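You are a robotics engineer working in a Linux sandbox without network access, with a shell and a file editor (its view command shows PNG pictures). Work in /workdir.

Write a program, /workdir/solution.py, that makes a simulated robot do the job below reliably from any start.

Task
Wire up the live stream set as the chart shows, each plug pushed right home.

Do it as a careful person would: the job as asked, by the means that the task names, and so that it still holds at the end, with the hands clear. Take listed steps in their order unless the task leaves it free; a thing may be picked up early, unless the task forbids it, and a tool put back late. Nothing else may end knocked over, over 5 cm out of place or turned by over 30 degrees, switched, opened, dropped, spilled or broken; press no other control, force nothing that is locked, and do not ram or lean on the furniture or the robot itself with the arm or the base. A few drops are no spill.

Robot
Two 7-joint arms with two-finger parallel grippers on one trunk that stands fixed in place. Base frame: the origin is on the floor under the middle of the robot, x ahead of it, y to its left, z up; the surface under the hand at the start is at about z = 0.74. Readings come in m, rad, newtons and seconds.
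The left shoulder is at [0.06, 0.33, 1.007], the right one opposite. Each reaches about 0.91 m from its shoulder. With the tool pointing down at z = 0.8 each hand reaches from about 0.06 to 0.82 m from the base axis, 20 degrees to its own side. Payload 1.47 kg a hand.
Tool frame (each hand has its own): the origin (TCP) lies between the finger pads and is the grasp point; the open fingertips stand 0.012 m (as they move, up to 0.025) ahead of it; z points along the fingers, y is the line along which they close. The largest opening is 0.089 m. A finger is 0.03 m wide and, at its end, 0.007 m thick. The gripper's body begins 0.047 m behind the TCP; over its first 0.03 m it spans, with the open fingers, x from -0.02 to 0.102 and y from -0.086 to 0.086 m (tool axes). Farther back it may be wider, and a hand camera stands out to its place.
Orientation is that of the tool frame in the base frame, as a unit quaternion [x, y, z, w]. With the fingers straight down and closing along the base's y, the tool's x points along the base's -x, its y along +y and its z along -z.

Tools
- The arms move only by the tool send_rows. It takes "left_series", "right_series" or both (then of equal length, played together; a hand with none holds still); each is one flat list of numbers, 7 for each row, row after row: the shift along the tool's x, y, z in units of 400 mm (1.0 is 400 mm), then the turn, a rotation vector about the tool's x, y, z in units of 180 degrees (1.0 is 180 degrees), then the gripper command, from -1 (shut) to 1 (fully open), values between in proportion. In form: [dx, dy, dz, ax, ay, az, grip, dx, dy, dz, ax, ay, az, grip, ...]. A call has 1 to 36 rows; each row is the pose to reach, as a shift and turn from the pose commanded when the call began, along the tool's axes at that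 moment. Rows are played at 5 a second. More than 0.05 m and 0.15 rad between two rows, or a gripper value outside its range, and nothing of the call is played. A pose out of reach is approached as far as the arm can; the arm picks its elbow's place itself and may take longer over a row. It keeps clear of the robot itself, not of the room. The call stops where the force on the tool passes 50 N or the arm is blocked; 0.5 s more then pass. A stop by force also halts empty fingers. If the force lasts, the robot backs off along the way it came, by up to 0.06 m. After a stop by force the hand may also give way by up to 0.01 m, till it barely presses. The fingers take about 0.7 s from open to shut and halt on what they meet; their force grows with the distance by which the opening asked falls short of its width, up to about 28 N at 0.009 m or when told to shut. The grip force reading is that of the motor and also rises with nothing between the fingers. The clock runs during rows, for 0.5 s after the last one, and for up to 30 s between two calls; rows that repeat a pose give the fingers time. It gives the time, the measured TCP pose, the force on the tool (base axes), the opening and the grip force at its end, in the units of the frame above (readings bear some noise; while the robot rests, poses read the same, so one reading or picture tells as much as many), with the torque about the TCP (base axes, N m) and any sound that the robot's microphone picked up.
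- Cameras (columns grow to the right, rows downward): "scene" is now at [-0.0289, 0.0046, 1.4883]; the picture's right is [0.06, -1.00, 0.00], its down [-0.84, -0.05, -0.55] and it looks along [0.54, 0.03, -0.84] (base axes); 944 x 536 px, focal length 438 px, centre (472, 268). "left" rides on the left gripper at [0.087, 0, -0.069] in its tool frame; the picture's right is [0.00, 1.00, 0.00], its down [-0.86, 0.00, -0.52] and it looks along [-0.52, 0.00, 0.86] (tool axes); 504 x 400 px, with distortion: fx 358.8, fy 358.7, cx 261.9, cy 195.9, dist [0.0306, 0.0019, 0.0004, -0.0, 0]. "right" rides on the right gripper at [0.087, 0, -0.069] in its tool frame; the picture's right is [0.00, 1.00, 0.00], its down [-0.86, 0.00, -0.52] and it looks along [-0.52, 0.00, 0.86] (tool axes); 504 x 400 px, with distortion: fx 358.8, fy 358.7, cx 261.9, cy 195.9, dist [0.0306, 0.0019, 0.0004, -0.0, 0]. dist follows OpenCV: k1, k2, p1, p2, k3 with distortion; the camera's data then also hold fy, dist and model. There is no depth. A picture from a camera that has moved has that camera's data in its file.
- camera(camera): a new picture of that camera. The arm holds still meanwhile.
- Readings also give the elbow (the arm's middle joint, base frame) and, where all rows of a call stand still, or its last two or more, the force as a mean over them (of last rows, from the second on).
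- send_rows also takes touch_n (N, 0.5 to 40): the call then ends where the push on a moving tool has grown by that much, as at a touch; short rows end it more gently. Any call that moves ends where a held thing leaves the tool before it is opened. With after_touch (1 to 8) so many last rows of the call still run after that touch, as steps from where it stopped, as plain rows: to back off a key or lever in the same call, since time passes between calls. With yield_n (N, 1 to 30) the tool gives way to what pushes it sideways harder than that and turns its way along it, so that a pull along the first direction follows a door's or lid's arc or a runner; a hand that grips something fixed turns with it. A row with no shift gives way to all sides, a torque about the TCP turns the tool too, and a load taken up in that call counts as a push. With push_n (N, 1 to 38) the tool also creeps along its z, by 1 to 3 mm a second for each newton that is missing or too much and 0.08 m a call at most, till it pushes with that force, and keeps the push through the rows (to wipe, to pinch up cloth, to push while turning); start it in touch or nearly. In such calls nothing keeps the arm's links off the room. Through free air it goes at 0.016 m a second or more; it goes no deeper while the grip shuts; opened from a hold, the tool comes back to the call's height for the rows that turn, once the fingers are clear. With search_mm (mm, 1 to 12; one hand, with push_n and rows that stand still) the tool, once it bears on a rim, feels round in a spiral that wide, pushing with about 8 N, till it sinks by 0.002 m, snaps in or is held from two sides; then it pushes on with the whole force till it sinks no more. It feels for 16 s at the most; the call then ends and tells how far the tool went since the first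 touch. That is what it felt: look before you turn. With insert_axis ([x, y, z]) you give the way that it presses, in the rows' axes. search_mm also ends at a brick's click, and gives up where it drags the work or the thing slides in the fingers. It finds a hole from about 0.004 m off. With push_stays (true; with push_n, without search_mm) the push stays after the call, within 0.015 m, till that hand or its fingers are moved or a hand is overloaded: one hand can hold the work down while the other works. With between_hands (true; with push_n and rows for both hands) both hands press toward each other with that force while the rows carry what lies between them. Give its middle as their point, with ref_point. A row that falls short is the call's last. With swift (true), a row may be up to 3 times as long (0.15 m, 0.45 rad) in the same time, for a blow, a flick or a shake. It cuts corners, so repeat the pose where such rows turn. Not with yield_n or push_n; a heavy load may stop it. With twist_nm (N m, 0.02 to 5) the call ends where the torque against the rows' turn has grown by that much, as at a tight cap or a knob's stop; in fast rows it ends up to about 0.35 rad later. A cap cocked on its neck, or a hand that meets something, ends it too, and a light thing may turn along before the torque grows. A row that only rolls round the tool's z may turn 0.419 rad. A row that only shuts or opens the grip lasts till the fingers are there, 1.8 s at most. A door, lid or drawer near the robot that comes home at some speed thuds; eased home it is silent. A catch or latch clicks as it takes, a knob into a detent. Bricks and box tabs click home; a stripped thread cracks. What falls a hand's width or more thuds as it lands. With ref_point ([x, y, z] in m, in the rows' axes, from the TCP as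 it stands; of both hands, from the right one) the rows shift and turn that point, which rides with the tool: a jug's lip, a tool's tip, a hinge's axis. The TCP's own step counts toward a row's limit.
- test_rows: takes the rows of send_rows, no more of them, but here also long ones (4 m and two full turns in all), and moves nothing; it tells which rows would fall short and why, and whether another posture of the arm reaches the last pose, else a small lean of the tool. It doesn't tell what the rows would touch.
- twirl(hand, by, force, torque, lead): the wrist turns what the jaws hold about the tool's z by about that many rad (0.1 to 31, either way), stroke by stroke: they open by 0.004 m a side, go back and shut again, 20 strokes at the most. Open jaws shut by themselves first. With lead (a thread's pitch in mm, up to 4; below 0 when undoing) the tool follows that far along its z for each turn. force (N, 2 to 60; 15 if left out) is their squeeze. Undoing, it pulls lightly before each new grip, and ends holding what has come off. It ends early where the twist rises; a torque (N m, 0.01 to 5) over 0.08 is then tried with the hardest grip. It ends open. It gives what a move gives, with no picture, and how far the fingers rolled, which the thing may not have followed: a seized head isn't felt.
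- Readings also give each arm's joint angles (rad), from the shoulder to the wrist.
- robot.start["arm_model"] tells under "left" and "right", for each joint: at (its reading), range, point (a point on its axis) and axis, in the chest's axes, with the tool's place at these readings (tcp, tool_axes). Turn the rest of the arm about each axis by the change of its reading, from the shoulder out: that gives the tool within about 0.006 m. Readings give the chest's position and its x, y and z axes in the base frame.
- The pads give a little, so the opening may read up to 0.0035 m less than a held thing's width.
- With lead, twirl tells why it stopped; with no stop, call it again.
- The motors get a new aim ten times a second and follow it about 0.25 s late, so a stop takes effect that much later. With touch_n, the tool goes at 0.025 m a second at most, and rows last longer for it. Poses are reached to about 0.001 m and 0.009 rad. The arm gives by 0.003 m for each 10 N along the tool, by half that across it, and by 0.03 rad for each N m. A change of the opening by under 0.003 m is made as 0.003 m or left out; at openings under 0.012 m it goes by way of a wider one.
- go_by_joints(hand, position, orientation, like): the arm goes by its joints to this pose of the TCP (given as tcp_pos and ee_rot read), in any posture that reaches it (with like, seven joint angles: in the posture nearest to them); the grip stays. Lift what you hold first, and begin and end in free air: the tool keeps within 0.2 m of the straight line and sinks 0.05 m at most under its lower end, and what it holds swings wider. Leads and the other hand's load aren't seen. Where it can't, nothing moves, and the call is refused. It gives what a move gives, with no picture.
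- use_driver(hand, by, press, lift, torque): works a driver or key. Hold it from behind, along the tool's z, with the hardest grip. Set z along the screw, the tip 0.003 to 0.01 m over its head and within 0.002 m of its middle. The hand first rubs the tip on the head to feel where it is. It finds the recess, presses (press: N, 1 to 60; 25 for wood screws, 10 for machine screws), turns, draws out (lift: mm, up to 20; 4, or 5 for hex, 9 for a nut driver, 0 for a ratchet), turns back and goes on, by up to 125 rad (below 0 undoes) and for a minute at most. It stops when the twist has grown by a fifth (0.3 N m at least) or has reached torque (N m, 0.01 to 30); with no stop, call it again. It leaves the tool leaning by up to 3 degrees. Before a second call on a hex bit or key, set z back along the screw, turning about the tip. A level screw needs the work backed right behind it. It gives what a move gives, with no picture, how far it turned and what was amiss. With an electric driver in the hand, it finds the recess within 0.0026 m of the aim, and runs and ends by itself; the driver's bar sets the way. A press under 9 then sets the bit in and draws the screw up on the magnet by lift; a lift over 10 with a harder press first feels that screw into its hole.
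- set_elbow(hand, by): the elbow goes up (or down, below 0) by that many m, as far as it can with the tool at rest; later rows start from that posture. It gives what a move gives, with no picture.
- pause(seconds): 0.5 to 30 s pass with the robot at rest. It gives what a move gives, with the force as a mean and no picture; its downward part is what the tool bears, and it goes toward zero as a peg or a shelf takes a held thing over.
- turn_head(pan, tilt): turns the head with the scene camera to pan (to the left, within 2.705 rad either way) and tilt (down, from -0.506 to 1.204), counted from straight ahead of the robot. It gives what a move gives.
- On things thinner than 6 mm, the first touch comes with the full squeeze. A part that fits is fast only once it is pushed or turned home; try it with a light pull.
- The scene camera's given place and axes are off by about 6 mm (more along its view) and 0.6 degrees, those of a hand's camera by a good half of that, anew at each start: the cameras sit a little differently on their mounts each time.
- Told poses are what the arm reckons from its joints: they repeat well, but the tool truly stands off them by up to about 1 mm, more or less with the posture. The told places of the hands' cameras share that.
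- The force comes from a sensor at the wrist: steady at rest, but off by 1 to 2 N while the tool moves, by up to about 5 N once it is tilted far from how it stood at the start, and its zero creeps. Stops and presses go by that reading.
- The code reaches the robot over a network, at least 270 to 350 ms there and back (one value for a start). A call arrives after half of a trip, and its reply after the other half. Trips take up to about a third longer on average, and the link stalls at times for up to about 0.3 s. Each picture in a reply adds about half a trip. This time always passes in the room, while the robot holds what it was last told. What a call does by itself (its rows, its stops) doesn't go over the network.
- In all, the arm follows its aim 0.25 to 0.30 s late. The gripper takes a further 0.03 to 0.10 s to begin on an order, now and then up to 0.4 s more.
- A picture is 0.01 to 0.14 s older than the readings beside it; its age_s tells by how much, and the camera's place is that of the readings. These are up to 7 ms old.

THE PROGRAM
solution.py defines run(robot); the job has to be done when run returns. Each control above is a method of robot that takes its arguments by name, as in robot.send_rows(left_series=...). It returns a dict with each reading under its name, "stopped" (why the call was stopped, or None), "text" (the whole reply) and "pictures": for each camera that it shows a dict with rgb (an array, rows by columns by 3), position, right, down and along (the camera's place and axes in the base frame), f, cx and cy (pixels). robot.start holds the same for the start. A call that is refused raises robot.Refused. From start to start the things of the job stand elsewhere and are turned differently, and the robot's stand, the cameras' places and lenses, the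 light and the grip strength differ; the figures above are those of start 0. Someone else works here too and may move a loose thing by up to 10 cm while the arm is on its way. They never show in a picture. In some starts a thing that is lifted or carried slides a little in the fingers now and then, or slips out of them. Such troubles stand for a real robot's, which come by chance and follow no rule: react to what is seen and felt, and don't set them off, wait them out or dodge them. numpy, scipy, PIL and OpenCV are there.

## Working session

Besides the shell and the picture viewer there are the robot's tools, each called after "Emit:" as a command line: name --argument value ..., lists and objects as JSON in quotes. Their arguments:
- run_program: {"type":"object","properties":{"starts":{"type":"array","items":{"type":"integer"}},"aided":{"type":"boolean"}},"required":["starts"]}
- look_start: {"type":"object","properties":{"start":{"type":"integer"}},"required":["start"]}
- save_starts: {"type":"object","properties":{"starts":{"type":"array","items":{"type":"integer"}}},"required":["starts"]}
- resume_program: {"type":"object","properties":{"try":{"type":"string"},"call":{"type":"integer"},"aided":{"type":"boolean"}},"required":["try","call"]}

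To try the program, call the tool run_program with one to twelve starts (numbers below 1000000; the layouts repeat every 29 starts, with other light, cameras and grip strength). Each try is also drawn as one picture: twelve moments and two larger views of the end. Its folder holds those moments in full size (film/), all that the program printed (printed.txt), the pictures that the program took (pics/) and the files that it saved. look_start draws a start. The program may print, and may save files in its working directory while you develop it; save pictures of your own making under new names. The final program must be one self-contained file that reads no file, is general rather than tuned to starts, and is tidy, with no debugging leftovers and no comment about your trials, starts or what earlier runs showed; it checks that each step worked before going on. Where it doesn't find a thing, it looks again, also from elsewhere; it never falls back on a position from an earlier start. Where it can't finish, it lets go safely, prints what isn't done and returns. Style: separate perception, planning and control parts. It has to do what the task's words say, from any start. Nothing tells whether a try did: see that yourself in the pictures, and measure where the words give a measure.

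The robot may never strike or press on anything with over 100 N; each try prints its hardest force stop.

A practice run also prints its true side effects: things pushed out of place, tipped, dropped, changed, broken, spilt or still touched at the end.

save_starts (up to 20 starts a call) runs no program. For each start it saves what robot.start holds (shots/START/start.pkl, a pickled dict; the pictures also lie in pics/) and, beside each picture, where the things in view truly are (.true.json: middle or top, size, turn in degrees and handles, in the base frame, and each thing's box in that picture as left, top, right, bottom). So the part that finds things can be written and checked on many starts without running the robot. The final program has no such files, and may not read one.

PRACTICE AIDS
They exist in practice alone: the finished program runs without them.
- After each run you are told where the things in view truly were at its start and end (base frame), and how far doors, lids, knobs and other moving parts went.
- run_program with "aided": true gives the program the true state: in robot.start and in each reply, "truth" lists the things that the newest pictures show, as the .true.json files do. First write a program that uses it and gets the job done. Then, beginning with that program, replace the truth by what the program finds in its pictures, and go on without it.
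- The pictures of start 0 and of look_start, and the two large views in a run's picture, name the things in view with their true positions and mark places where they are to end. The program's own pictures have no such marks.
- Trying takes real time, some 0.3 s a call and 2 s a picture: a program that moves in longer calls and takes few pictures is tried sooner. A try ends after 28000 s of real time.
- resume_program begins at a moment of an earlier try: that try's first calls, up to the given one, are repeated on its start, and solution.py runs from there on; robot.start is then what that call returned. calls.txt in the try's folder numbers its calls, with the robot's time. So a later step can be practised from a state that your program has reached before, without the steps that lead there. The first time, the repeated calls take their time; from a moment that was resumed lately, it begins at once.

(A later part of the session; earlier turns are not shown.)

```bash
cd /workdir && ls runs/009_start0 runs/013_start0 | head -30; cat dev/e9.py; for r in 009_start0 010_start29 010_start87 011_start0; do echo == $r; cat runs/$r/log*.txt 2>/dev/null | cut -c1-140 | tail -42; done
```

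```text
runs/009_start0:
calls.txt
film
film.png
log.txt
mount_left.pkl
mount_right.pkl
pics
printed.txt
snap_001_left_fing.pkl
snap_002_left_fing.pkl
snap_003_right_fing.pkl
snap_004_right_fing.pkl
snap_005_left_above.pkl
snap_006_left_near.pkl
snap_007_left_grasp.pkl
snap_008_left_far.pkl
snap_009_left_pre.pkl
snap_010_left_home.pkl
snap_011_left_top.pkl
snap_012_left_above.pkl
snap_013_left_near.pkl
snap_014_left_grasp.pkl
snap_015_left_far.pkl
snap_016_left_pre.pkl
snap_017_left_home.pkl
snap_018_left_top.pkl
snap_019_right_above.pkl
snap_020_right_near.pkl
snap_021_right_grasp.pkl
def job(c,name,h,cen,yaw,total,pin,sock,syaw,axis):
    gp=np.array(cen)+u(yaw)*(total/2-pin-0.019); gp[2]=0.7665
    c.move(h,gp+[0,0,0.04],tool(yaw),grip=g(0.04),quiet=True)
    c.move(h,gp,tool(yaw),step=0.015,hold=1,quiet=True)
    c.move(h,gp,tool(yaw),grip=-1,hold=3,quiet=True); dz=c.pose(h)[0][2]-cen[2]
    c.move(h,gp+[0,0,0.04],tool(yaw),step=0.015,quiet=True)
    home=np.array(sock)-u(syaw)*0.019+[0,0,dz]; R=tool(syaw); L=rz(np.radians(syaw))
    tgt=home-u(syaw)*(pin+0.005)
    c.move(h,tgt-u(syaw)*0.02,R,step=0.015,hold=1,quiet=True)
    c.move(h,tgt,R,step=0.005,hold=1,quiet=True)
    def rep(t):
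        print(name,t,np.round(L.T@(c.pose(h)[0]-home)*1000,1),(L.T@c.last[h+'_contact_force']).round(1),(L.T@c.last[h+'_ft_torque']).round(2),c.extra())
    c.move(h,home,R,step=0.002,touch_n=7,quiet=True); rep('touch')
    c.move(h,*c.cmd[h],hold=10,push_n=9,insert_axis=[-1,0,0],quiet=True); rep('push')
    c.snap(h,'a')
    for ax,amp,ref in ((0,0.25,[0,0,dz]),(2,0.04,[-0.03,0,dz])):
      for k in range(2):
        rows=[]
        for a in np.sin(np.arange(1,25)/12*2*np.pi)*amp:
            w=[0,0,0]; w[ax]=float(a/np.pi); rows+=[0,0,0]+w+[-1]
        c.last=c.r.send_rows(**{h+'_series':rows},push_n=9,insert_axis=[-1,0,0],ref_point=[float(v) for v in ref]); c.cmd[h]=c.pose(h); rep(f'axis{ax}')
        c.snap(h,'b')
    c.move(h,*c.pose(h),hold=2,quiet=True)
    c.move(h,*c.cmd[h],grip=g(0.03),hold=2,quiet=True)
    c.move(h,c.cmd[h][0]+[0,0,0.04],R,quiet=True)
    c.move(h,c.cmd[h][0]+[0.03,0,0.05],R,grip=1,quiet=True); c.snap(h,'top')
    c.move(h,c.cmd[h][0]+[-0.1,0,0.0],R,quiet=True)
def run(robot):
    c = Ctl(robot)
    c.move('left',[0.4,0.3,0.95],tool(),quiet=True); c.move('right',[0.4,-0.3,0.95],tool(),quiet=True)
    job(c,'jack','left',[0.523,0.345,0.7475],-24,0.076,0.030,[0.6439,0.3122,0.7742],21,0)
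    job(c,'barrel','right',[0.44,-0.417,0.7465],-3,0.050,0.0095,[0.5887,-0.3956,0.7739],0,0)
== 009_start0
jack off [ 0.2 -0.2] -17.8:8 -14.2:6 -12.6:7 -12.2:9 -11.6:12 -10.7:16 -8.9:15 -7.7:16 -6.2:16 -1.4:9 0.7:8 3.1:9 5.4:9 
usbc off [ 0.  -0.2] -7.1:3 -6.5:5 -5.7:9 -5.3:13 -4.8:16 -2.4:16 -0.3:16 0.9:17 5.1:10 
barrel off [0.2 0.2] -7.0:3 -5.6:5 -4.5:7 -3.8:9 -3.1:12 0.0:11 [('heard', 'snap')]
usba off [-0.1 -0.2] -9.6:2 -8.5:4 -7.9:7 -6.9:9 -6.1:11 -6.0:14 -2.9:12 -0.7:11 [('heard', 'snap')]
mini off [-0.2  0.3] -9.5:1 -8.1:3 -6.8:6 -4.6:6 -3.6:6 -3.0:10 -1.0:10 0.5:11 2.1:11 4.2:11 
== 010_start29
jack off [-0.2  0.1] -15.2:4/1/-0.4 -13.2:3/1/-0.3 -12.0:5/2/-0.5 -11.1:8/4/-0.4 -10.9:10/9/-0.6 -10.8:16/13/-0.6 -10.5:20/15/-0.9 -10.1:25/
   pitch [ 0.1  0.1 -0.1] [-0.03, 0.28, 0.07]
usbc off [1. 1.] [('stops so far', '1, the hardest at 50 N')][('stops so far', '1, the hardest at 50 N')]-6.0:3/-0/0.2 [('stops so far', '1,
   pitch [ 0.1  0.5 -0.3] [0.07, -0.03, 0.13]
barrel off [-0.4  0.2] [('stops so far', '1, the hardest at 50 N')][('stops so far', '1, the hardest at 50 N')][('stops so far', '1, the har
   pitch [-0.2  0.2  0. ] [0.1, 0.2, -0.06]
usba off [-0.3  1. ] [('stops so far', '1, the hardest at 50 N')][('stops so far', '1, the hardest at 50 N')][('stops so far', '1, the harde
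   pitch [-0.2  0.6 -0.2] [0.03, 0.22, -0.07]
mini off [-0.6  0.8] [('stops so far', '1, the hardest at 50 N')][('stops so far', '1, the hardest at 50 N')][('stops so far', '1, the harde
   pitch [0.3 1.4 0.1] [-0.05, 0.62, -0.15]
== 010_start87
jack off [-0.2  0.2] -15.1:4/0/-0.5 -14.0:4/-0/-0.3 -12.6:6/1/-0.3 -11.9:8/2/-0.5 -11.5:11/7/-0.8 -11.5:14/11/-0.9 -11.1:19/14/-1.1 -10.7:23
   pitch [0.1 0.1 0. ] [0.04, -0.23, 0.26]
usbc off [-0.3  0.6] -6.4:2/0/-0.3 -5.3:5/1/-0.3 -5.2:9/3/-0.2 -5.3:12/8/-0.3 -5.2:18/12/-0.3 -4.4:22/14/-2.2 -3.5:21/13/-5.2 -1.3:16/11/-8.
   pitch [-0.2 -0.1  0.1] [0.09, -0.01, 0.13]
barrel off [-0.2 -0.3] -6.9:2/0/0.3 -5.7:4/1/0.2 -4.7:6/2/0.3 -3.6:9/4/0.3 -1.7:11/9/0.2 1.1:11/12/-0.2 [('heard', 'snap')]
   pitch [ 0.2 -0.2  0.2] [-0.04, -0.09, -0.03]
usba off [0.3 0. ] -9.6:2/-0/-0.3 -8.4:4/0/-0.2 -7.3:6/1/-0.1 -6.8:9/2/-0.1 -6.4:9/5/-0.2 -6.1:13/11/-0.2 -4.8:15/13/-0.7 -1.8:12/13/-1.3 [(
   pitch [ 0.2 -0.1 -0. ] [-0.14, -0.05, -0.12]
mini off [2.1 0.4] -17.8:2/-1/-0.1 -16.0:2/-1/0.0 -13.7:2/-1/-0.3 -11.9:2/-1/0.6 -10.6:2/-1/-0.1 -8.4:2/-1/-0.6 -6.4:3/-1/-0.1 -4.4:2/-1/-0.
   pitch [-0.1  0.5 -0.9] [0.06, 0.01, 0.12]
== 011_start0
jack off [-0.1 -0.3] -17.8:8/3/3 -17.7:8/2/2 -15.7:6/0/-1 -13.8:6/1/-1 -12.7:6/1/-1 -12.2:9/1/0 -11.5:11/2/1 -11.1:14/2/2 -10.7:14/2/2 -8.3:
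usbc off [-0.2  0.4] -7.0:3/0/1 -5.9:6/1/2 -5.8:7/1/1 -5.5:8/1/2 -5.5:11/1/1 -4.5:12/1/1 -3.1:12/-0/1 -1.3:10/-1/-1 0.1:11/-1/0 3.5:8/-1/-1 
barrel off [0.  0.3] -6.3:3/-0/1 -5.4:3/-0/-1 -4.7:5/-0/-0 -3.9:7/1/1 -3.3:9/-1/2 -2.9:10/0/1 -0.5:10/0/0 0.9:10/-1/0 [('heard', 'snap')] [ 
usba off [-0.3  0.2] -9.9:2/-0/-2 -9.1:3/0/-2 -8.1:6/-1/-0 -7.8:7/-2/1 -7.6:8/-1/-0 -6.7:10/-1/0 -6.7:11/-2/1 -4.9:11/-0/0 -4.1:12/-1/0 -2.1
mini off [-0.1  0.7] -7.7:3/-2/0 -7.4:5/-1/-1 -5.9:6/-1/-1 -5.0:6/-1/-1 -3.9:7/-0/-1 -3.5:9/-1/1 -1.9:9/-0/1 -0.6:9/1/0 0.2:8/2/-2 1.4:10/1/
```

```bash
cd /workdir && for r in 010_start29 010_start87 011_start0 011_start58 012_start58 013_start0 013_start29 014_start58 015_start0; do echo == $r; cat runs/$r/log*.txt 2>/dev/null | sed "s/\[('stops so far', '1, the hardest at 50 N')\]//g" | cut -c1-330 | tail -26; done
```

```text
== 010_start29
jack off [-0.2  0.1] -15.2:4/1/-0.4 -13.2:3/1/-0.3 -12.0:5/2/-0.5 -11.1:8/4/-0.4 -10.9:10/9/-0.6 -10.8:16/13/-0.6 -10.5:20/15/-0.9 -10.1:25/19/-1.4 -9.2:26/22/-2.6 -7.5:27/22/-3.6 -4.4:26/21/-6.1 -2.4:26/20/-7.9 -0.3:25/20/-9.6 2.4:24/18/-11.9 9.3:13/14/-13.2 
   pitch [ 0.1  0.1 -0.1] [-0.03, 0.28, 0.07]
usbc off [1. 1.] -6.0:3/-0/0.2 -5.2:5/-1/0.1 -4.7:8/2/0.1 -4.2:10/5/0.0 -4.2:14/11/-0.1 -4.0:19/14/-0.4 -2.0:19/14/-2.4 -1.0:21/14/-4.4 -0.6:21/15/-5.7 1.7:20/12/-9.7 2.6:18/11/-11.9 3.9:16/11/-14.0 7.2:13/8/-16.5 
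   pitch [ 0.1  0.5 -0.3] [0.07, -0.03, 0.13]
barrel off [-0.4  0.2] -7.9:3/1/-0.5 -7.1:4/2/-0.4 -5.9:7/3/-0.1 -4.9:9/6/-0.1 -4.3:11/10/-1.3 -4.0:14/12/-2.2 -3.6:18/13/-3.4 -3.3:22/15/-4.5 -2.5:22/16/-6.6 -2.1:23/16/-8.4 -1.6:24/18/-9.8 -0.5:28/21/-10.9 0.6:28/23/-11.9 2.3:28/24/-13.4 6.4:21/19/-15.7 
   pitch [-0.2  0.2  0. ] [0.1, 0.2, -0.06]
usba off [-0.3  1. ] -9.7:3/-2/-0.4 -9.0:5/-1/-0.1 -8.1:7/-0/0.0 -7.3:8/4/-0.2 -7.1:9/8/-0.4 -7.1:11/12/-0.5 -7.1:15/14/-1.0 -6.0:16/13/-1.8 -5.3:20/14/-2.9 -5.0:22/15/-4.6 -4.3:22/16/-6.3 -1.6:20/14/-9.4 -1.0:23/16/-10.5 -0.3:24/19/-11.7 0.5:25/19/-13.5 3.0:23/16/-16.2 6.9:17/11/-20.6 
   pitch [-0.2  0.6 -0.2] [0.03, 0.22, -0.07]
mini off [-0.6  0.8] -6.7:3/-1/0.4 -4.9:2/-3/-0.5 -3.9:3/-3/-0.6 -2.9:5/-2/-0.6 -0.5:5/-2/-0.7 0.4:8/-1/-0.5 0.8:10/5/-0.6 1.5:13/11/-0.9 1.9:18/14/-1.0 2.1:21/17/-1.3 2.9:23/19/-2.3 4.1:26/20/-3.2 
   pitch [0.3 1.4 0.1] [-0.05, 0.62, -0.15]
== 010_start87
jack off [-0.2  0.2] -15.1:4/0/-0.5 -14.0:4/-0/-0.3 -12.6:6/1/-0.3 -11.9:8/2/-0.5 -11.5:11/7/-0.8 -11.5:14/11/-0.9 -11.1:19/14/-1.1 -10.7:23/17/-1.4 -10.5:27/22/-2.0 -8.8:28/23/-3.5 -6.0:27/22/-5.6 -3.5:27/22/-7.4 -1.8:25/22/-8.9 0.7:25/20/-11.1 7.3:16/14/-13.4 
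   pitch [0.1 0.1 0. ] [0.04, -0.23, 0.26]
usbc off [-0.3  0.6] -6.4:2/0/-0.3 -5.3:5/1/-0.3 -5.2:9/3/-0.2 -5.3:12/8/-0.3 -5.2:18/12/-0.3 -4.4:22/14/-2.2 -3.5:21/13/-5.2 -1.3:16/11/-8.3 0.0:17/10/-10.6 1.1:15/9/-12.9 2.6:17/9/-15.2 5.0:13/10/-16.4 
   pitch [-0.2 -0.1  0.1] [0.09, -0.01, 0.13]
barrel off [-0.2 -0.3] -6.9:2/0/0.3 -5.7:4/1/0.2 -4.7:6/2/0.3 -3.6:9/4/0.3 -1.7:11/9/0.2 1.1:11/12/-0.2 [('heard', 'snap')]
   pitch [ 0.2 -0.2  0.2] [-0.04, -0.09, -0.03]
usba off [0.3 0. ] -9.6:2/-0/-0.3 -8.4:4/0/-0.2 -7.3:6/1/-0.1 -6.8:9/2/-0.1 -6.4:9/5/-0.2 -6.1:13/11/-0.2 -4.8:15/13/-0.7 -1.8:12/13/-1.3 [('heard', 'snap')]
   pitch [ 0.2 -0.1 -0. ] [-0.14, -0.05, -0.12]
mini off [2.1 0.4] -17.8:2/-1/-0.1 -16.0:2/-1/0.0 -13.7:2/-1/-0.3 -11.9:2/-1/0.6 -10.6:2/-1/-0.1 -8.4:2/-1/-0.6 -6.4:3/-1/-0.1 -4.4:2/-1/-0.1 -2.4:3/-1/-0.1 -0.4:2/-1/-0.2 1.4:3/-1/0.2 2.1:6/-0/-0.3 2.3:9/1/-0.4 2.5:10/3/-2.9 2.5:11/3/-5.6 2.6:13/4/-8.9 2.8:13/5/-11.4 2.7:15/5/-14.3 2.6:15/4/-17.8 3.2:14/4/-21.2 3.2:14/5/-23.3 4
   pitch [-0.1  0.5 -0.9] [0.06, 0.01, 0.12]
== 011_start0
jack off [-0.1 -0.3] -17.8:8/3/3 -17.7:8/2/2 -15.7:6/0/-1 -13.8:6/1/-1 -12.7:6/1/-1 -12.2:9/1/0 -11.5:11/2/1 -11.1:14/2/2 -10.7:14/2/2 -8.3:11/0/-1 -7.6:13/0/-0 -5.7:12/0/-0 -1.4:7/-1/-2 0.4:7/0/-2 0.4:10/1/1 2.6:9/0/-1 4.5:8/0/0  [-0.01  0.14 -0.01]
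usbc off [-0.2  0.4] -7.0:3/0/1 -5.9:6/1/2 -5.8:7/1/1 -5.5:8/1/2 -5.5:11/1/1 -4.5:12/1/1 -3.1:12/-0/1 -1.3:10/-1/-1 0.1:11/-1/0 3.5:8/-1/-1 4.8:7/-2/-1  [-0.01  0.14 -0.04]
barrel off [0.  0.3] -6.3:3/-0/1 -5.4:3/-0/-1 -4.7:5/-0/-0 -3.9:7/1/1 -3.3:9/-1/2 -2.9:10/0/1 -0.5:10/0/0 0.9:10/-1/0 [('heard', 'snap')] [ 0.02  0.2  -0.01]
usba off [-0.3  0.2] -9.9:2/-0/-2 -9.1:3/0/-2 -8.1:6/-1/-0 -7.8:7/-2/1 -7.6:8/-1/-0 -6.7:10/-1/0 -6.7:11/-2/1 -4.9:11/-0/0 -4.1:12/-1/0 -2.1:11/-1/0 -1.9:13/0/0 3.7:6/1/-2 5.6:6/0/-2  [0.02 0.14 0.02]
mini off [-0.1  0.7] -7.7:3/-2/0 -7.4:5/-1/-1 -5.9:6/-1/-1 -5.0:6/-1/-1 -3.9:7/-0/-1 -3.5:9/-1/1 -1.9:9/-0/1 -0.6:9/1/0 0.2:8/2/-2 1.4:10/1/1 2.7:10/1/1 3.1:11/0/1 10.0:3/0/-4  [ 0.03  0.19 -0.02]
== 011_start58
jack off [ 0.2 -0.1] -16.3:5/2/2 -14.8:5/1/1 -14.1:4/1/0 -12.0:4/1/0 -11.4:6/2/2 -11.0:8/2/1 -10.8:9/1/0 -10.1:12/1/1 -9.1:12/0/-0 -7.5:11/0/-0 -7.1:13/0/0 -4.8:11/-0/-1 -0.8:7/-1/-1 0.9:6/-0/-2 2.5:8/-0/-0 4.4:7/0/0  [0.06 0.16 0.  ]
usbc off [ 0.2 -0.2] -6.3:3/0/1 -5.5:5/1/2 -5.4:7/1/1 -5.3:11/3/3 -4.2:10/1/1 -4.1:12/1/1 -2.1:12/0/1 -1.0:12/0/1 1.1:11/-1/-1 2.0:12/-0/1 5.6:8/-1/-0  [-0.07  0.16 -0.02]
barrel off [-0.1 -0.5] -7.9:1/1/1 -7.3:3/1/2 -6.2:5/2/2 -5.8:7/1/1 -5.3:10/1/2 -4.6:10/0/1 -4.2:12/1/2 -3.6:14/-0/2 -3.1:16/0/2 -3.1:18/0/2 -0.9:17/0/1 0.5:16/0/1 2.7:15/-0/-1 6.5:10/-0/-2  [0.03 0.28 0.01]
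usba off [-0.4  0.1] -9.6:3/-1/1 -9.2:3/-1/-0 -9.2:4/-0/-0 -8.1:6/-0/0 -7.7:7/-1/1 -7.2:9/-2/2 -7.0:10/-1/0 -5.7:11/-1/0 -4.1:11/-0/0 -4.1:12/-0/0 -2.0:11/-0/0 2.3:7/1/-1 4.6:6/1/-1  [0.   0.18 0.01]
mini off [-0.1 -0.3] -8.3:1/2/0 -7.8:3/1/1 -7.5:4/1/0 -5.5:5/1/-0 -4.4:5/1/-0 -3.4:6/0/1 -3.2:7/0/-0 -2.3:10/-1/1 -1.4:11/-0/1 -0.1:11/0/1 1.4:10/2/-0 2.4:11/1/1 3.9:12/1/1 7.4:6/1/-2  [ 0.01  0.16 -0.03]
== 012_start58
jack touch [-11.1   0.4  -0.7] [ 0.3  0.2 -1.5] [0.06 0.12 0.01] [('stopped', "stopped in row 15 (left hand): the force on the tool changed by as much as was asked; the commanded pose now lies on the row's line, as far along as the tool got")]
jack push [-10.3   0.2  -0.5] [-9.3  3.   1.4] [0.15 0.17 0.15] []
jack axis0 [-6.6  0.1 -0.8] [-7.1  0.7  0.1] [0.06 0.18 0.03] []
jack axis0 [-2.2 -0.1 -0.6] [-8.8  3.1  1.6] [0.14 0.14 0.12] []
jack axis2 [-0.9 -0.4 -0.6] [-10.2   2.7   1.8] [0.05 0.15 0.14] []
jack axis2 [ 0.8 -0.7 -0.6] [-10.5   2.3   1.2] [0.1  0.14 0.1 ] []
barrel touch [-6.5  1.   0.2] [-0.2 -0.1 -0.2] [-0.02 -0.02  0.  ] [('stopped', "stopped in row 8 (right hand): the force on the tool changed by as much as was asked; the commanded pose now lies on the row's line, as far along as the tool got")]
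barrel push [-5.3  0.8  0.3] [-9.7  0.4  4.2] [-0.01  0.05  0.01] []
barrel axis0 [-3.9  0.9  0.3] [-7.5 -0.2  2.5] [0.02 0.04 0.  ] []
barrel axis0 [-3.4  0.9  0.3] [-8.4  0.   3.6] [0.01 0.04 0.01] []
barrel axis2 [-3.5  0.9  0.1] [-10.   -0.1   3.9] [0.01 0.07 0.01] []
barrel axis2 [-3.1  0.7  0.2] [-7.7  0.2  2.9] [-0.05  0.06  0.02] []
== 013_start0
usbc pre depth -11.1 tool [-11.9  -0.4  -0.5] dev [-0.8 -0.3] 0.1 8 [-0.3  0.1 -0.1]  
usbc push depth -5.4 tool [-5.9 -0.7  0.2] dev [-0.5 -0. ] -0.0 7 [-9.4  1.3  4.2]  
usbc pitch 9 depth -4.2 tool [-4.9 -0.4  0.2] dev [-0.7 -0. ] 0.0 7 [-7.   0.7  3.2]  
usbc roll 9 depth -3.6 tool [-3.9 -0.8 -0.3] dev [-0.4 -0.3] 0.0 7 [-9.1  1.   4. ]  
usbc lat 9 depth -3.4 tool [-3.8 -0.8 -0.3] dev [-0.4 -0.3] -0.0 7 [-8.7  1.5  3.9]  
usbc vert 9 depth -3.1 tool [-3.7 -0.8 -0.3] dev [-0.6 -0.2] 0.0 7 [-11.5   1.6   4.8]  
usbc yaw 9 depth -3.5 tool [-3.8 -0.6 -0.4] dev [-0.3 -0.2] 0.0 7 [-8.6  1.   3.9]  
usbc pitch 11 depth -2.5 tool [-2.8 -0.3 -0.2] dev [-0.3 -0.1] 0.0 6 [-10.    1.4   3.8]  
usbc roll 11 depth -0.8 tool [-0.7 -0.8 -2.8] dev [ 0.1 -0.4] 0.3 8 [-9.8  0.6  0.4]  
usbc lat 11 depth -0.7 tool [-0.5 -0.8 -2.8] dev [ 0.2 -0.4] 0.3 6 [-10.1   1.    0.6]  
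usbc vert 11 depth 1.2 tool [ 4.  -2.  -2.6] dev [ 2.8 -1.6] 1.2 7 [-11.2  -0.2   0.7] snap 
usba pre depth -16.5 tool [-16.7  -0.9   0.5] dev [-0.2  0.1] 0.2 5 [-0.4  0.1  0. ]  
usba push depth -6.5 tool [-6.4  0.4  0.2] dev [0.1 0. ] 0.2 4 [-6.7  0.1  0. ]  
usba lat 9 depth -6.0 tool [-6.2  0.6  0.2] dev [-0.2 -0.2] 0.2 4 [-11.1  -3.    3.4]  
usba vert 9 depth -5.9 tool [-6.   0.6  0.2] dev [-0.1 -0.1] 0.2 4 [-10.3  -2.4   2.1]  
usba yaw 9 depth -5.5 tool [-5.6  0.6  0.4] dev [-0.1 -0.1] 0.2 4 [-8.2 -0.6  0.4]  
usba pitch 9 depth -4.1 tool [-3.9  0.2  0. ] dev [0.2 0.2] 0.1 4 [-7.3 -0.8  0.5]  
usba roll 9 depth -1.4 tool [-0.9  0.2 -0.8] dev [ 0.6 -0. ] 0.2 4 [-9.3 -0.9 -0.2] snap 
== 013_start29
usbc pre depth -11.2 tool [-11.6  -0.3   0.4] dev [-0.4  0.4] -0.0 6 [-0.1  0.1 -0.2]  
usbc push depth -4.9 tool [-5.4 -0.4  0.3] dev [-0.5  0.8] -0.1 6 [-8.8  1.4  3.8]  
usbc pitch 9 depth -4.4 tool [-4.3 -0.1  0.3] dev [0.1 0.8] -0.1 5 [-6.8  1.8  3. ]  
usbc roll 9 depth -3.1 tool [-3.  -0.3 -1. ] dev [0.1 0.7] 0.1 5 [-8.5  0.   2.3]  
usbc lat 9 depth -3.0 tool [-2.9 -0.3 -1. ] dev [0.1 0.6] 0.1 5 [-7.9  0.9  2.2]  
usbc vert 9 depth -2.7 tool [-2.7 -0.3 -0.9] dev [-0.   0.3] 0.1 5 [-10.7   2.9   3.5]  
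usbc yaw 9 depth -2.9 tool [-2.6 -0.3 -1. ] dev [0.3 0.3] 0.1 5 [-8.1  1.5  2.3]  
usbc pitch 11 depth -1.8 tool [-1.1 -0.3 -1.1] dev [0.7 0. ] 0.3 5 [-9.2  1.1  2.5]  
usbc roll 11 depth 0.2 tool [ 3.  -1.3 -3.3] dev [ 2.8 -1.1] 1.0 5 [-9.2  0.7  0. ]  
usbc lat 11 depth 0.4 tool [ 5.2 -1.9 -3.5] dev [ 4.8 -2.1] 1.7 5 [-9.7 -0.4  0.1] snap 
usba pre depth -16.7 tool [-16.7  -1.    0.8] dev [0. 0.] 0.0 0 [ 0.1 -0.5  0.2]  
usba push depth -7.5 tool [-7.4  0.4  0.1] dev [0.1 0.1] 0.0 4 [-8.8 -2.4  0. ]  
usba lat 9 depth -6.8 tool [-6.7  0.6  0.1] dev [0.1 0.1] 0.0 0 [-9.2 -0.9 -0.3]  
usba vert 9 depth -6.5 tool [-6.4  0.7  0.2] dev [0.1 0.1] 0.0 0 [-10.6  -1.8   0.5]  
usba yaw 9 depth -6.2 tool [-5.9  0.7  0.2] dev [0.3 0.2] 0.0 4 [-8.8 -2.6 -0.1]  
usba pitch 9 depth -4.7 tool [-4.4  0.9 -0.1] dev [0.3 0.7] -0.1 4 [-6.9 -0.5 -1.1]  
usba roll 9 depth -2.0 tool [-1.7  1.1  0.4] dev [0.3 0.7] -0.1 0 [-9.5 -1.7 -0.7]  
usba lat 11 depth 11.9 tool [12.2  0.3  0.2] dev [0.3 0.7] -0.1 0 [-6.7 -1.3 -0.7]  
usba vert 11 depth 38.4 tool [38.7  0.4  0.5] dev [0.3 0.7] -0.1 0 [-7.3 -2.2 -0.5]  
usba yaw 11 depth 69.0 tool [69.3  0.9  0.4] dev [0.3 0.7] -0.1 0 [-8.9 -1.5  0. ]  
usba pitch 11 depth 101.0 tool [101.3   1.2   0.1] dev [0.3 0.7] -0.1 0 [-5.4  0.1 -1. ] snap 
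== 014_start58
usba -1.2 0 [-1.   0.6] -> [ 1.  -0.9 -0.2] [-3.6 -0.1  0.2] []
usba 2 0 [1.4 0.5] -> [ 1.4  1.8 -0.4] [-2.5  0.1 -0.2] []
usba -2 0 [-1.9 -0.2] -> [ 0.9 -1.4 -0.2] [-3.8 -0.4  0.2] []
usba 3 0 [ 2.7 -0. ] -> [ 1.1  3.6 -0. ] [-3.3 -0.4  0.6] []
usba -3 0 [-3.1 -0.2] -> [ 0.9 -2.7 -0.3] [-3.4  0.7  0.4] []
usba 0 1.2 [-0.2  1.9] -> [ 2.4 -0.   0.4] [-1.6  0.6 -2. ] []
usba 0 -1.2 [ 0.2 -1.1] -> [ 1.8  0.1 -0.1] [-1.2  1.3  1.5] []
usba 0 2 [0.  2.1] -> [2.7 0.3 0.9] [-1.2  0.8 -2.7] []
usba 0 -2 [-0.4 -1.8] -> [ 1.6  0.3 -2.2] [-2.9 -0.3  0.7] []
usba 0 3 [0.1 3.7] -> [ 1.7 -0.2  3.7] [-2.6 -0.1  0.5] []
usba 0 -3 [ 0.1 -2.7] -> [ 1.7  0.2 -2.8] [-2.6 -0.   0.5] []
usba 0 5 [-0.2  5.2] -> [1.6 0.2 4.5] [-3.1  0.   0.3] []
mini 0 0 [ 0.1 -0.4] -> [3.5 0.5 0.5] [ 0.1  0.6 -0.4] []
mini 1.2 0 [1.6 0.2] -> [ 3.3  1.3 -0.2] [-0.6 -0.2 -0.4] []
mini -1.2 0 [-0.4 -0.2] -> [3.3 0.1 0.2] [-0.5  1.7  0. ] []
mini 2 0 [ 2.1 -0.1] -> [2.7 1.7 0.3] [-1.4 -1.1 -0.8] []
mini -2 0 [-1. -0.] -> [ 2.4 -0.9  0.1] [-1.3  1.7 -0.4] []
mini 3 0 [ 3.9 -0.4] -> [ 1.8  3.5 -0.3] [-3.2 -0.5 -0.1] []
mini -3 0 [-2.8 -0. ] -> [ 2.1 -2.4 -0. ] [-3.4 -0.2  0.8] []
mini 0 1.2 [0.8 1. ] -> [3.  0.3 1. ] [-1.5  0.3 -0.9] []
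mini 0 -1.2 [ 0.8 -0.8] -> [ 3.4  0.4 -0.9] [-1.3  0.1  0.1] []
mini 0 2 [0.3 2.1] -> [2.7 0.9 1.6] [-2.5  0.7 -1.7] []
mini 0 -2 [ 0.6 -1.4] -> [ 2.1  0.1 -1.6] [-2.7 -0.4  1.2] []
mini 0 3 [0.5 2.7] -> [2.  0.8 2.8] [-2.1  1.  -0.5] []
mini 0 -3 [ 0.7 -2.9] -> [ 2.   0.9 -3.2] [-3.9  0.   0.8] []
mini 0 5 [0.7 5.3] -> [1.9 1.  4.9] [-3.1  0.   0.5] []
== 015_start0
{'stopped': None, 'text': 'left hand would fall short: row 2 (row 2: joint 1 at its end (1 is at the shoulder); short by 0.123 m and 0.0 rad; no clear posture reaches the last pose from here)', 'left hand would fall short': 'row 2 (row 2: joint 1 at its end (1 is at the shoulder); short by 0.123 m and 0.0 rad; no clear posture r
{'stopped': None, 'text': 'every row is in reach', 'every row is in reach': '', 'pictures': {}}
0.45 0.48 left hand would fall short: row 7, 8, 9, 10, 11, 12, 13 (row 7: joint 7 at its end (1 is at the shoulder); short by 0.0 m and 0.07 rad; another postur
0.45 0.35 left hand would fall short: row 9, 10, 11, 12, 13 (row 9: joint 7 at its end (1 is at the shoulder); short by 0.0 m and 0.07 rad; another posture of t
0.45 0.2 left hand would fall short: row 11, 12, 13 (row 11: joint 7 at its end (1 is at the shoulder); short by 0.002 m and 0.052 rad; another posture of the 
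0.45 0.05 left hand would fall short: row 13 (row 13: joint 7 at its end (1 is at the shoulder); short by 0.002 m and 0.192 rad; another posture of the arm reac
0.45 -0.1 left hand would fall short: row 13 (row 13: joint 7 at its end (1 is at the shoulder); short by 0.0 m and 0.122 rad; another posture of the arm reache
0.45 -0.2 left hand would fall short: row 13 (row 13: joint 7 at its end (1 is at the shoulder); short by 0.001 m and 0.175 rad; another posture of the arm reac
0.55 0.48 left hand would fall short: row 7, 8, 9, 10, 11, 12, 13 (row 7: joint 7 at its end (1 is at the shoulder); short by 0.001 m and 0.087 rad; another pos
0.55 0.35 left hand would fall short: row 9, 10, 11, 12, 13 (row 9: joint 7 at its end (1 is at the shoulder); short by 0.001 m and 0.157 rad; another posture o
0.55 0.2 left hand would fall short: row 10, 11, 12, 13 (row 10: joint 7 at its end (1 is at the shoulder); short by 0.001 m and 0.052 rad; another posture of 
0.55 0.05 left hand would fall short: row 11, 12, 13 (row 11: joint 7 at its end (1 is at the shoulder); short by 0.001 m and 0.052 rad; another posture of the 
0.55 -0.1 left hand would fall short: row 12, 13 (row 12: joint 7 at its end (1 is at the shoulder); short by 0.0 m and 0.209 rad; another posture of the arm re
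0.55 -0.2 left hand would fall short: row 11, 12, 13 (row 11: joint 7 at its end (1 is at the shoulder); short by 0.002 m and 0.209 rad; another posture of the 
0.65 0.48 left hand would fall short: row 7, 8, 9, 10, 11, 12, 13 (row 7: joint 7 at its end (1 is at the shoulder); short by 0.0 m and 0.209 rad; another postu
0.65 0.35 left hand would fall short: row 8, 9, 10, 11, 12, 13 (row 8: joint 7 at its end (1 is at the shoulder); short by 0.0 m and 0.14 rad; another posture o
0.65 0.2 left hand would fall short: row 9, 10, 11, 12, 13 (row 9: joint 7 at its end (1 is at the shoulder); short by 0.0 m and 0.087 rad; another posture of 
0.65 0.05 left hand would fall short: row 10, 11, 12, 13 (row 10: joint 7 at its end (1 is at the shoulder); short by 0.0 m and 0.14 rad; another posture of the
0.65 -0.1 left hand would fall short: row 1, 2, 3, 4, 5, 6, 7, 8, 9, 10, 11, 12, 13 (row 1: the arm is stretched; short by 0.007 m and 0.0 rad; no clear posture
0.65 -0.2 left hand would fall short: row 1, 2, 3, 4, 5, 6, 7, 8, 9, 10, 11, 12, 13 (row 1: the arm is stretched; short by 0.081 m and 0.07 rad; no clear postur
0.72 0.48 left hand would fall short: row 6, 7, 8, 9, 10, 11, 12, 13 (row 6: joint 7 at its end (1 is at the shoulder); short by 0.0 m and 0.175 rad; another po
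0.72 0.35 left hand would fall short: row 7, 8, 9, 10, 11, 12, 13 (row 7: joint 7 at its end (1 is at the shoulder); short by 0.001 m and 0.105 rad; another pos
0.72 0.2 left hand would fall short: row 8, 9, 10, 11, 12, 13 (row 8: joint 7 at its end (1 is at the shoulder); short by 0.0 m and 0.087 rad; another posture 
0.72 0.05 left hand would fall short: row 8, 9, 10, 11, 12, 13 (row 8: joint 7 at its end (1 is at the shoulder); short by 0.001 m and 0.07 rad; another posture
0.72 -0.1 left hand would fall short: row 1, 2, 3, 4, 5, 6, 7, 8, 9, 10, 11, 12, 13 (row 1: the arm is stretched; short by 0.072 m and 0.052 rad; no clear postu
0.72 -0.2 left hand would fall short: row 1, 2, 3, 4, 5, 6, 7, 8, 9, 10, 11, 12, 13 (row 1: the arm is stretched; short by 0.14 m and 0.105 rad; no clear postur
```

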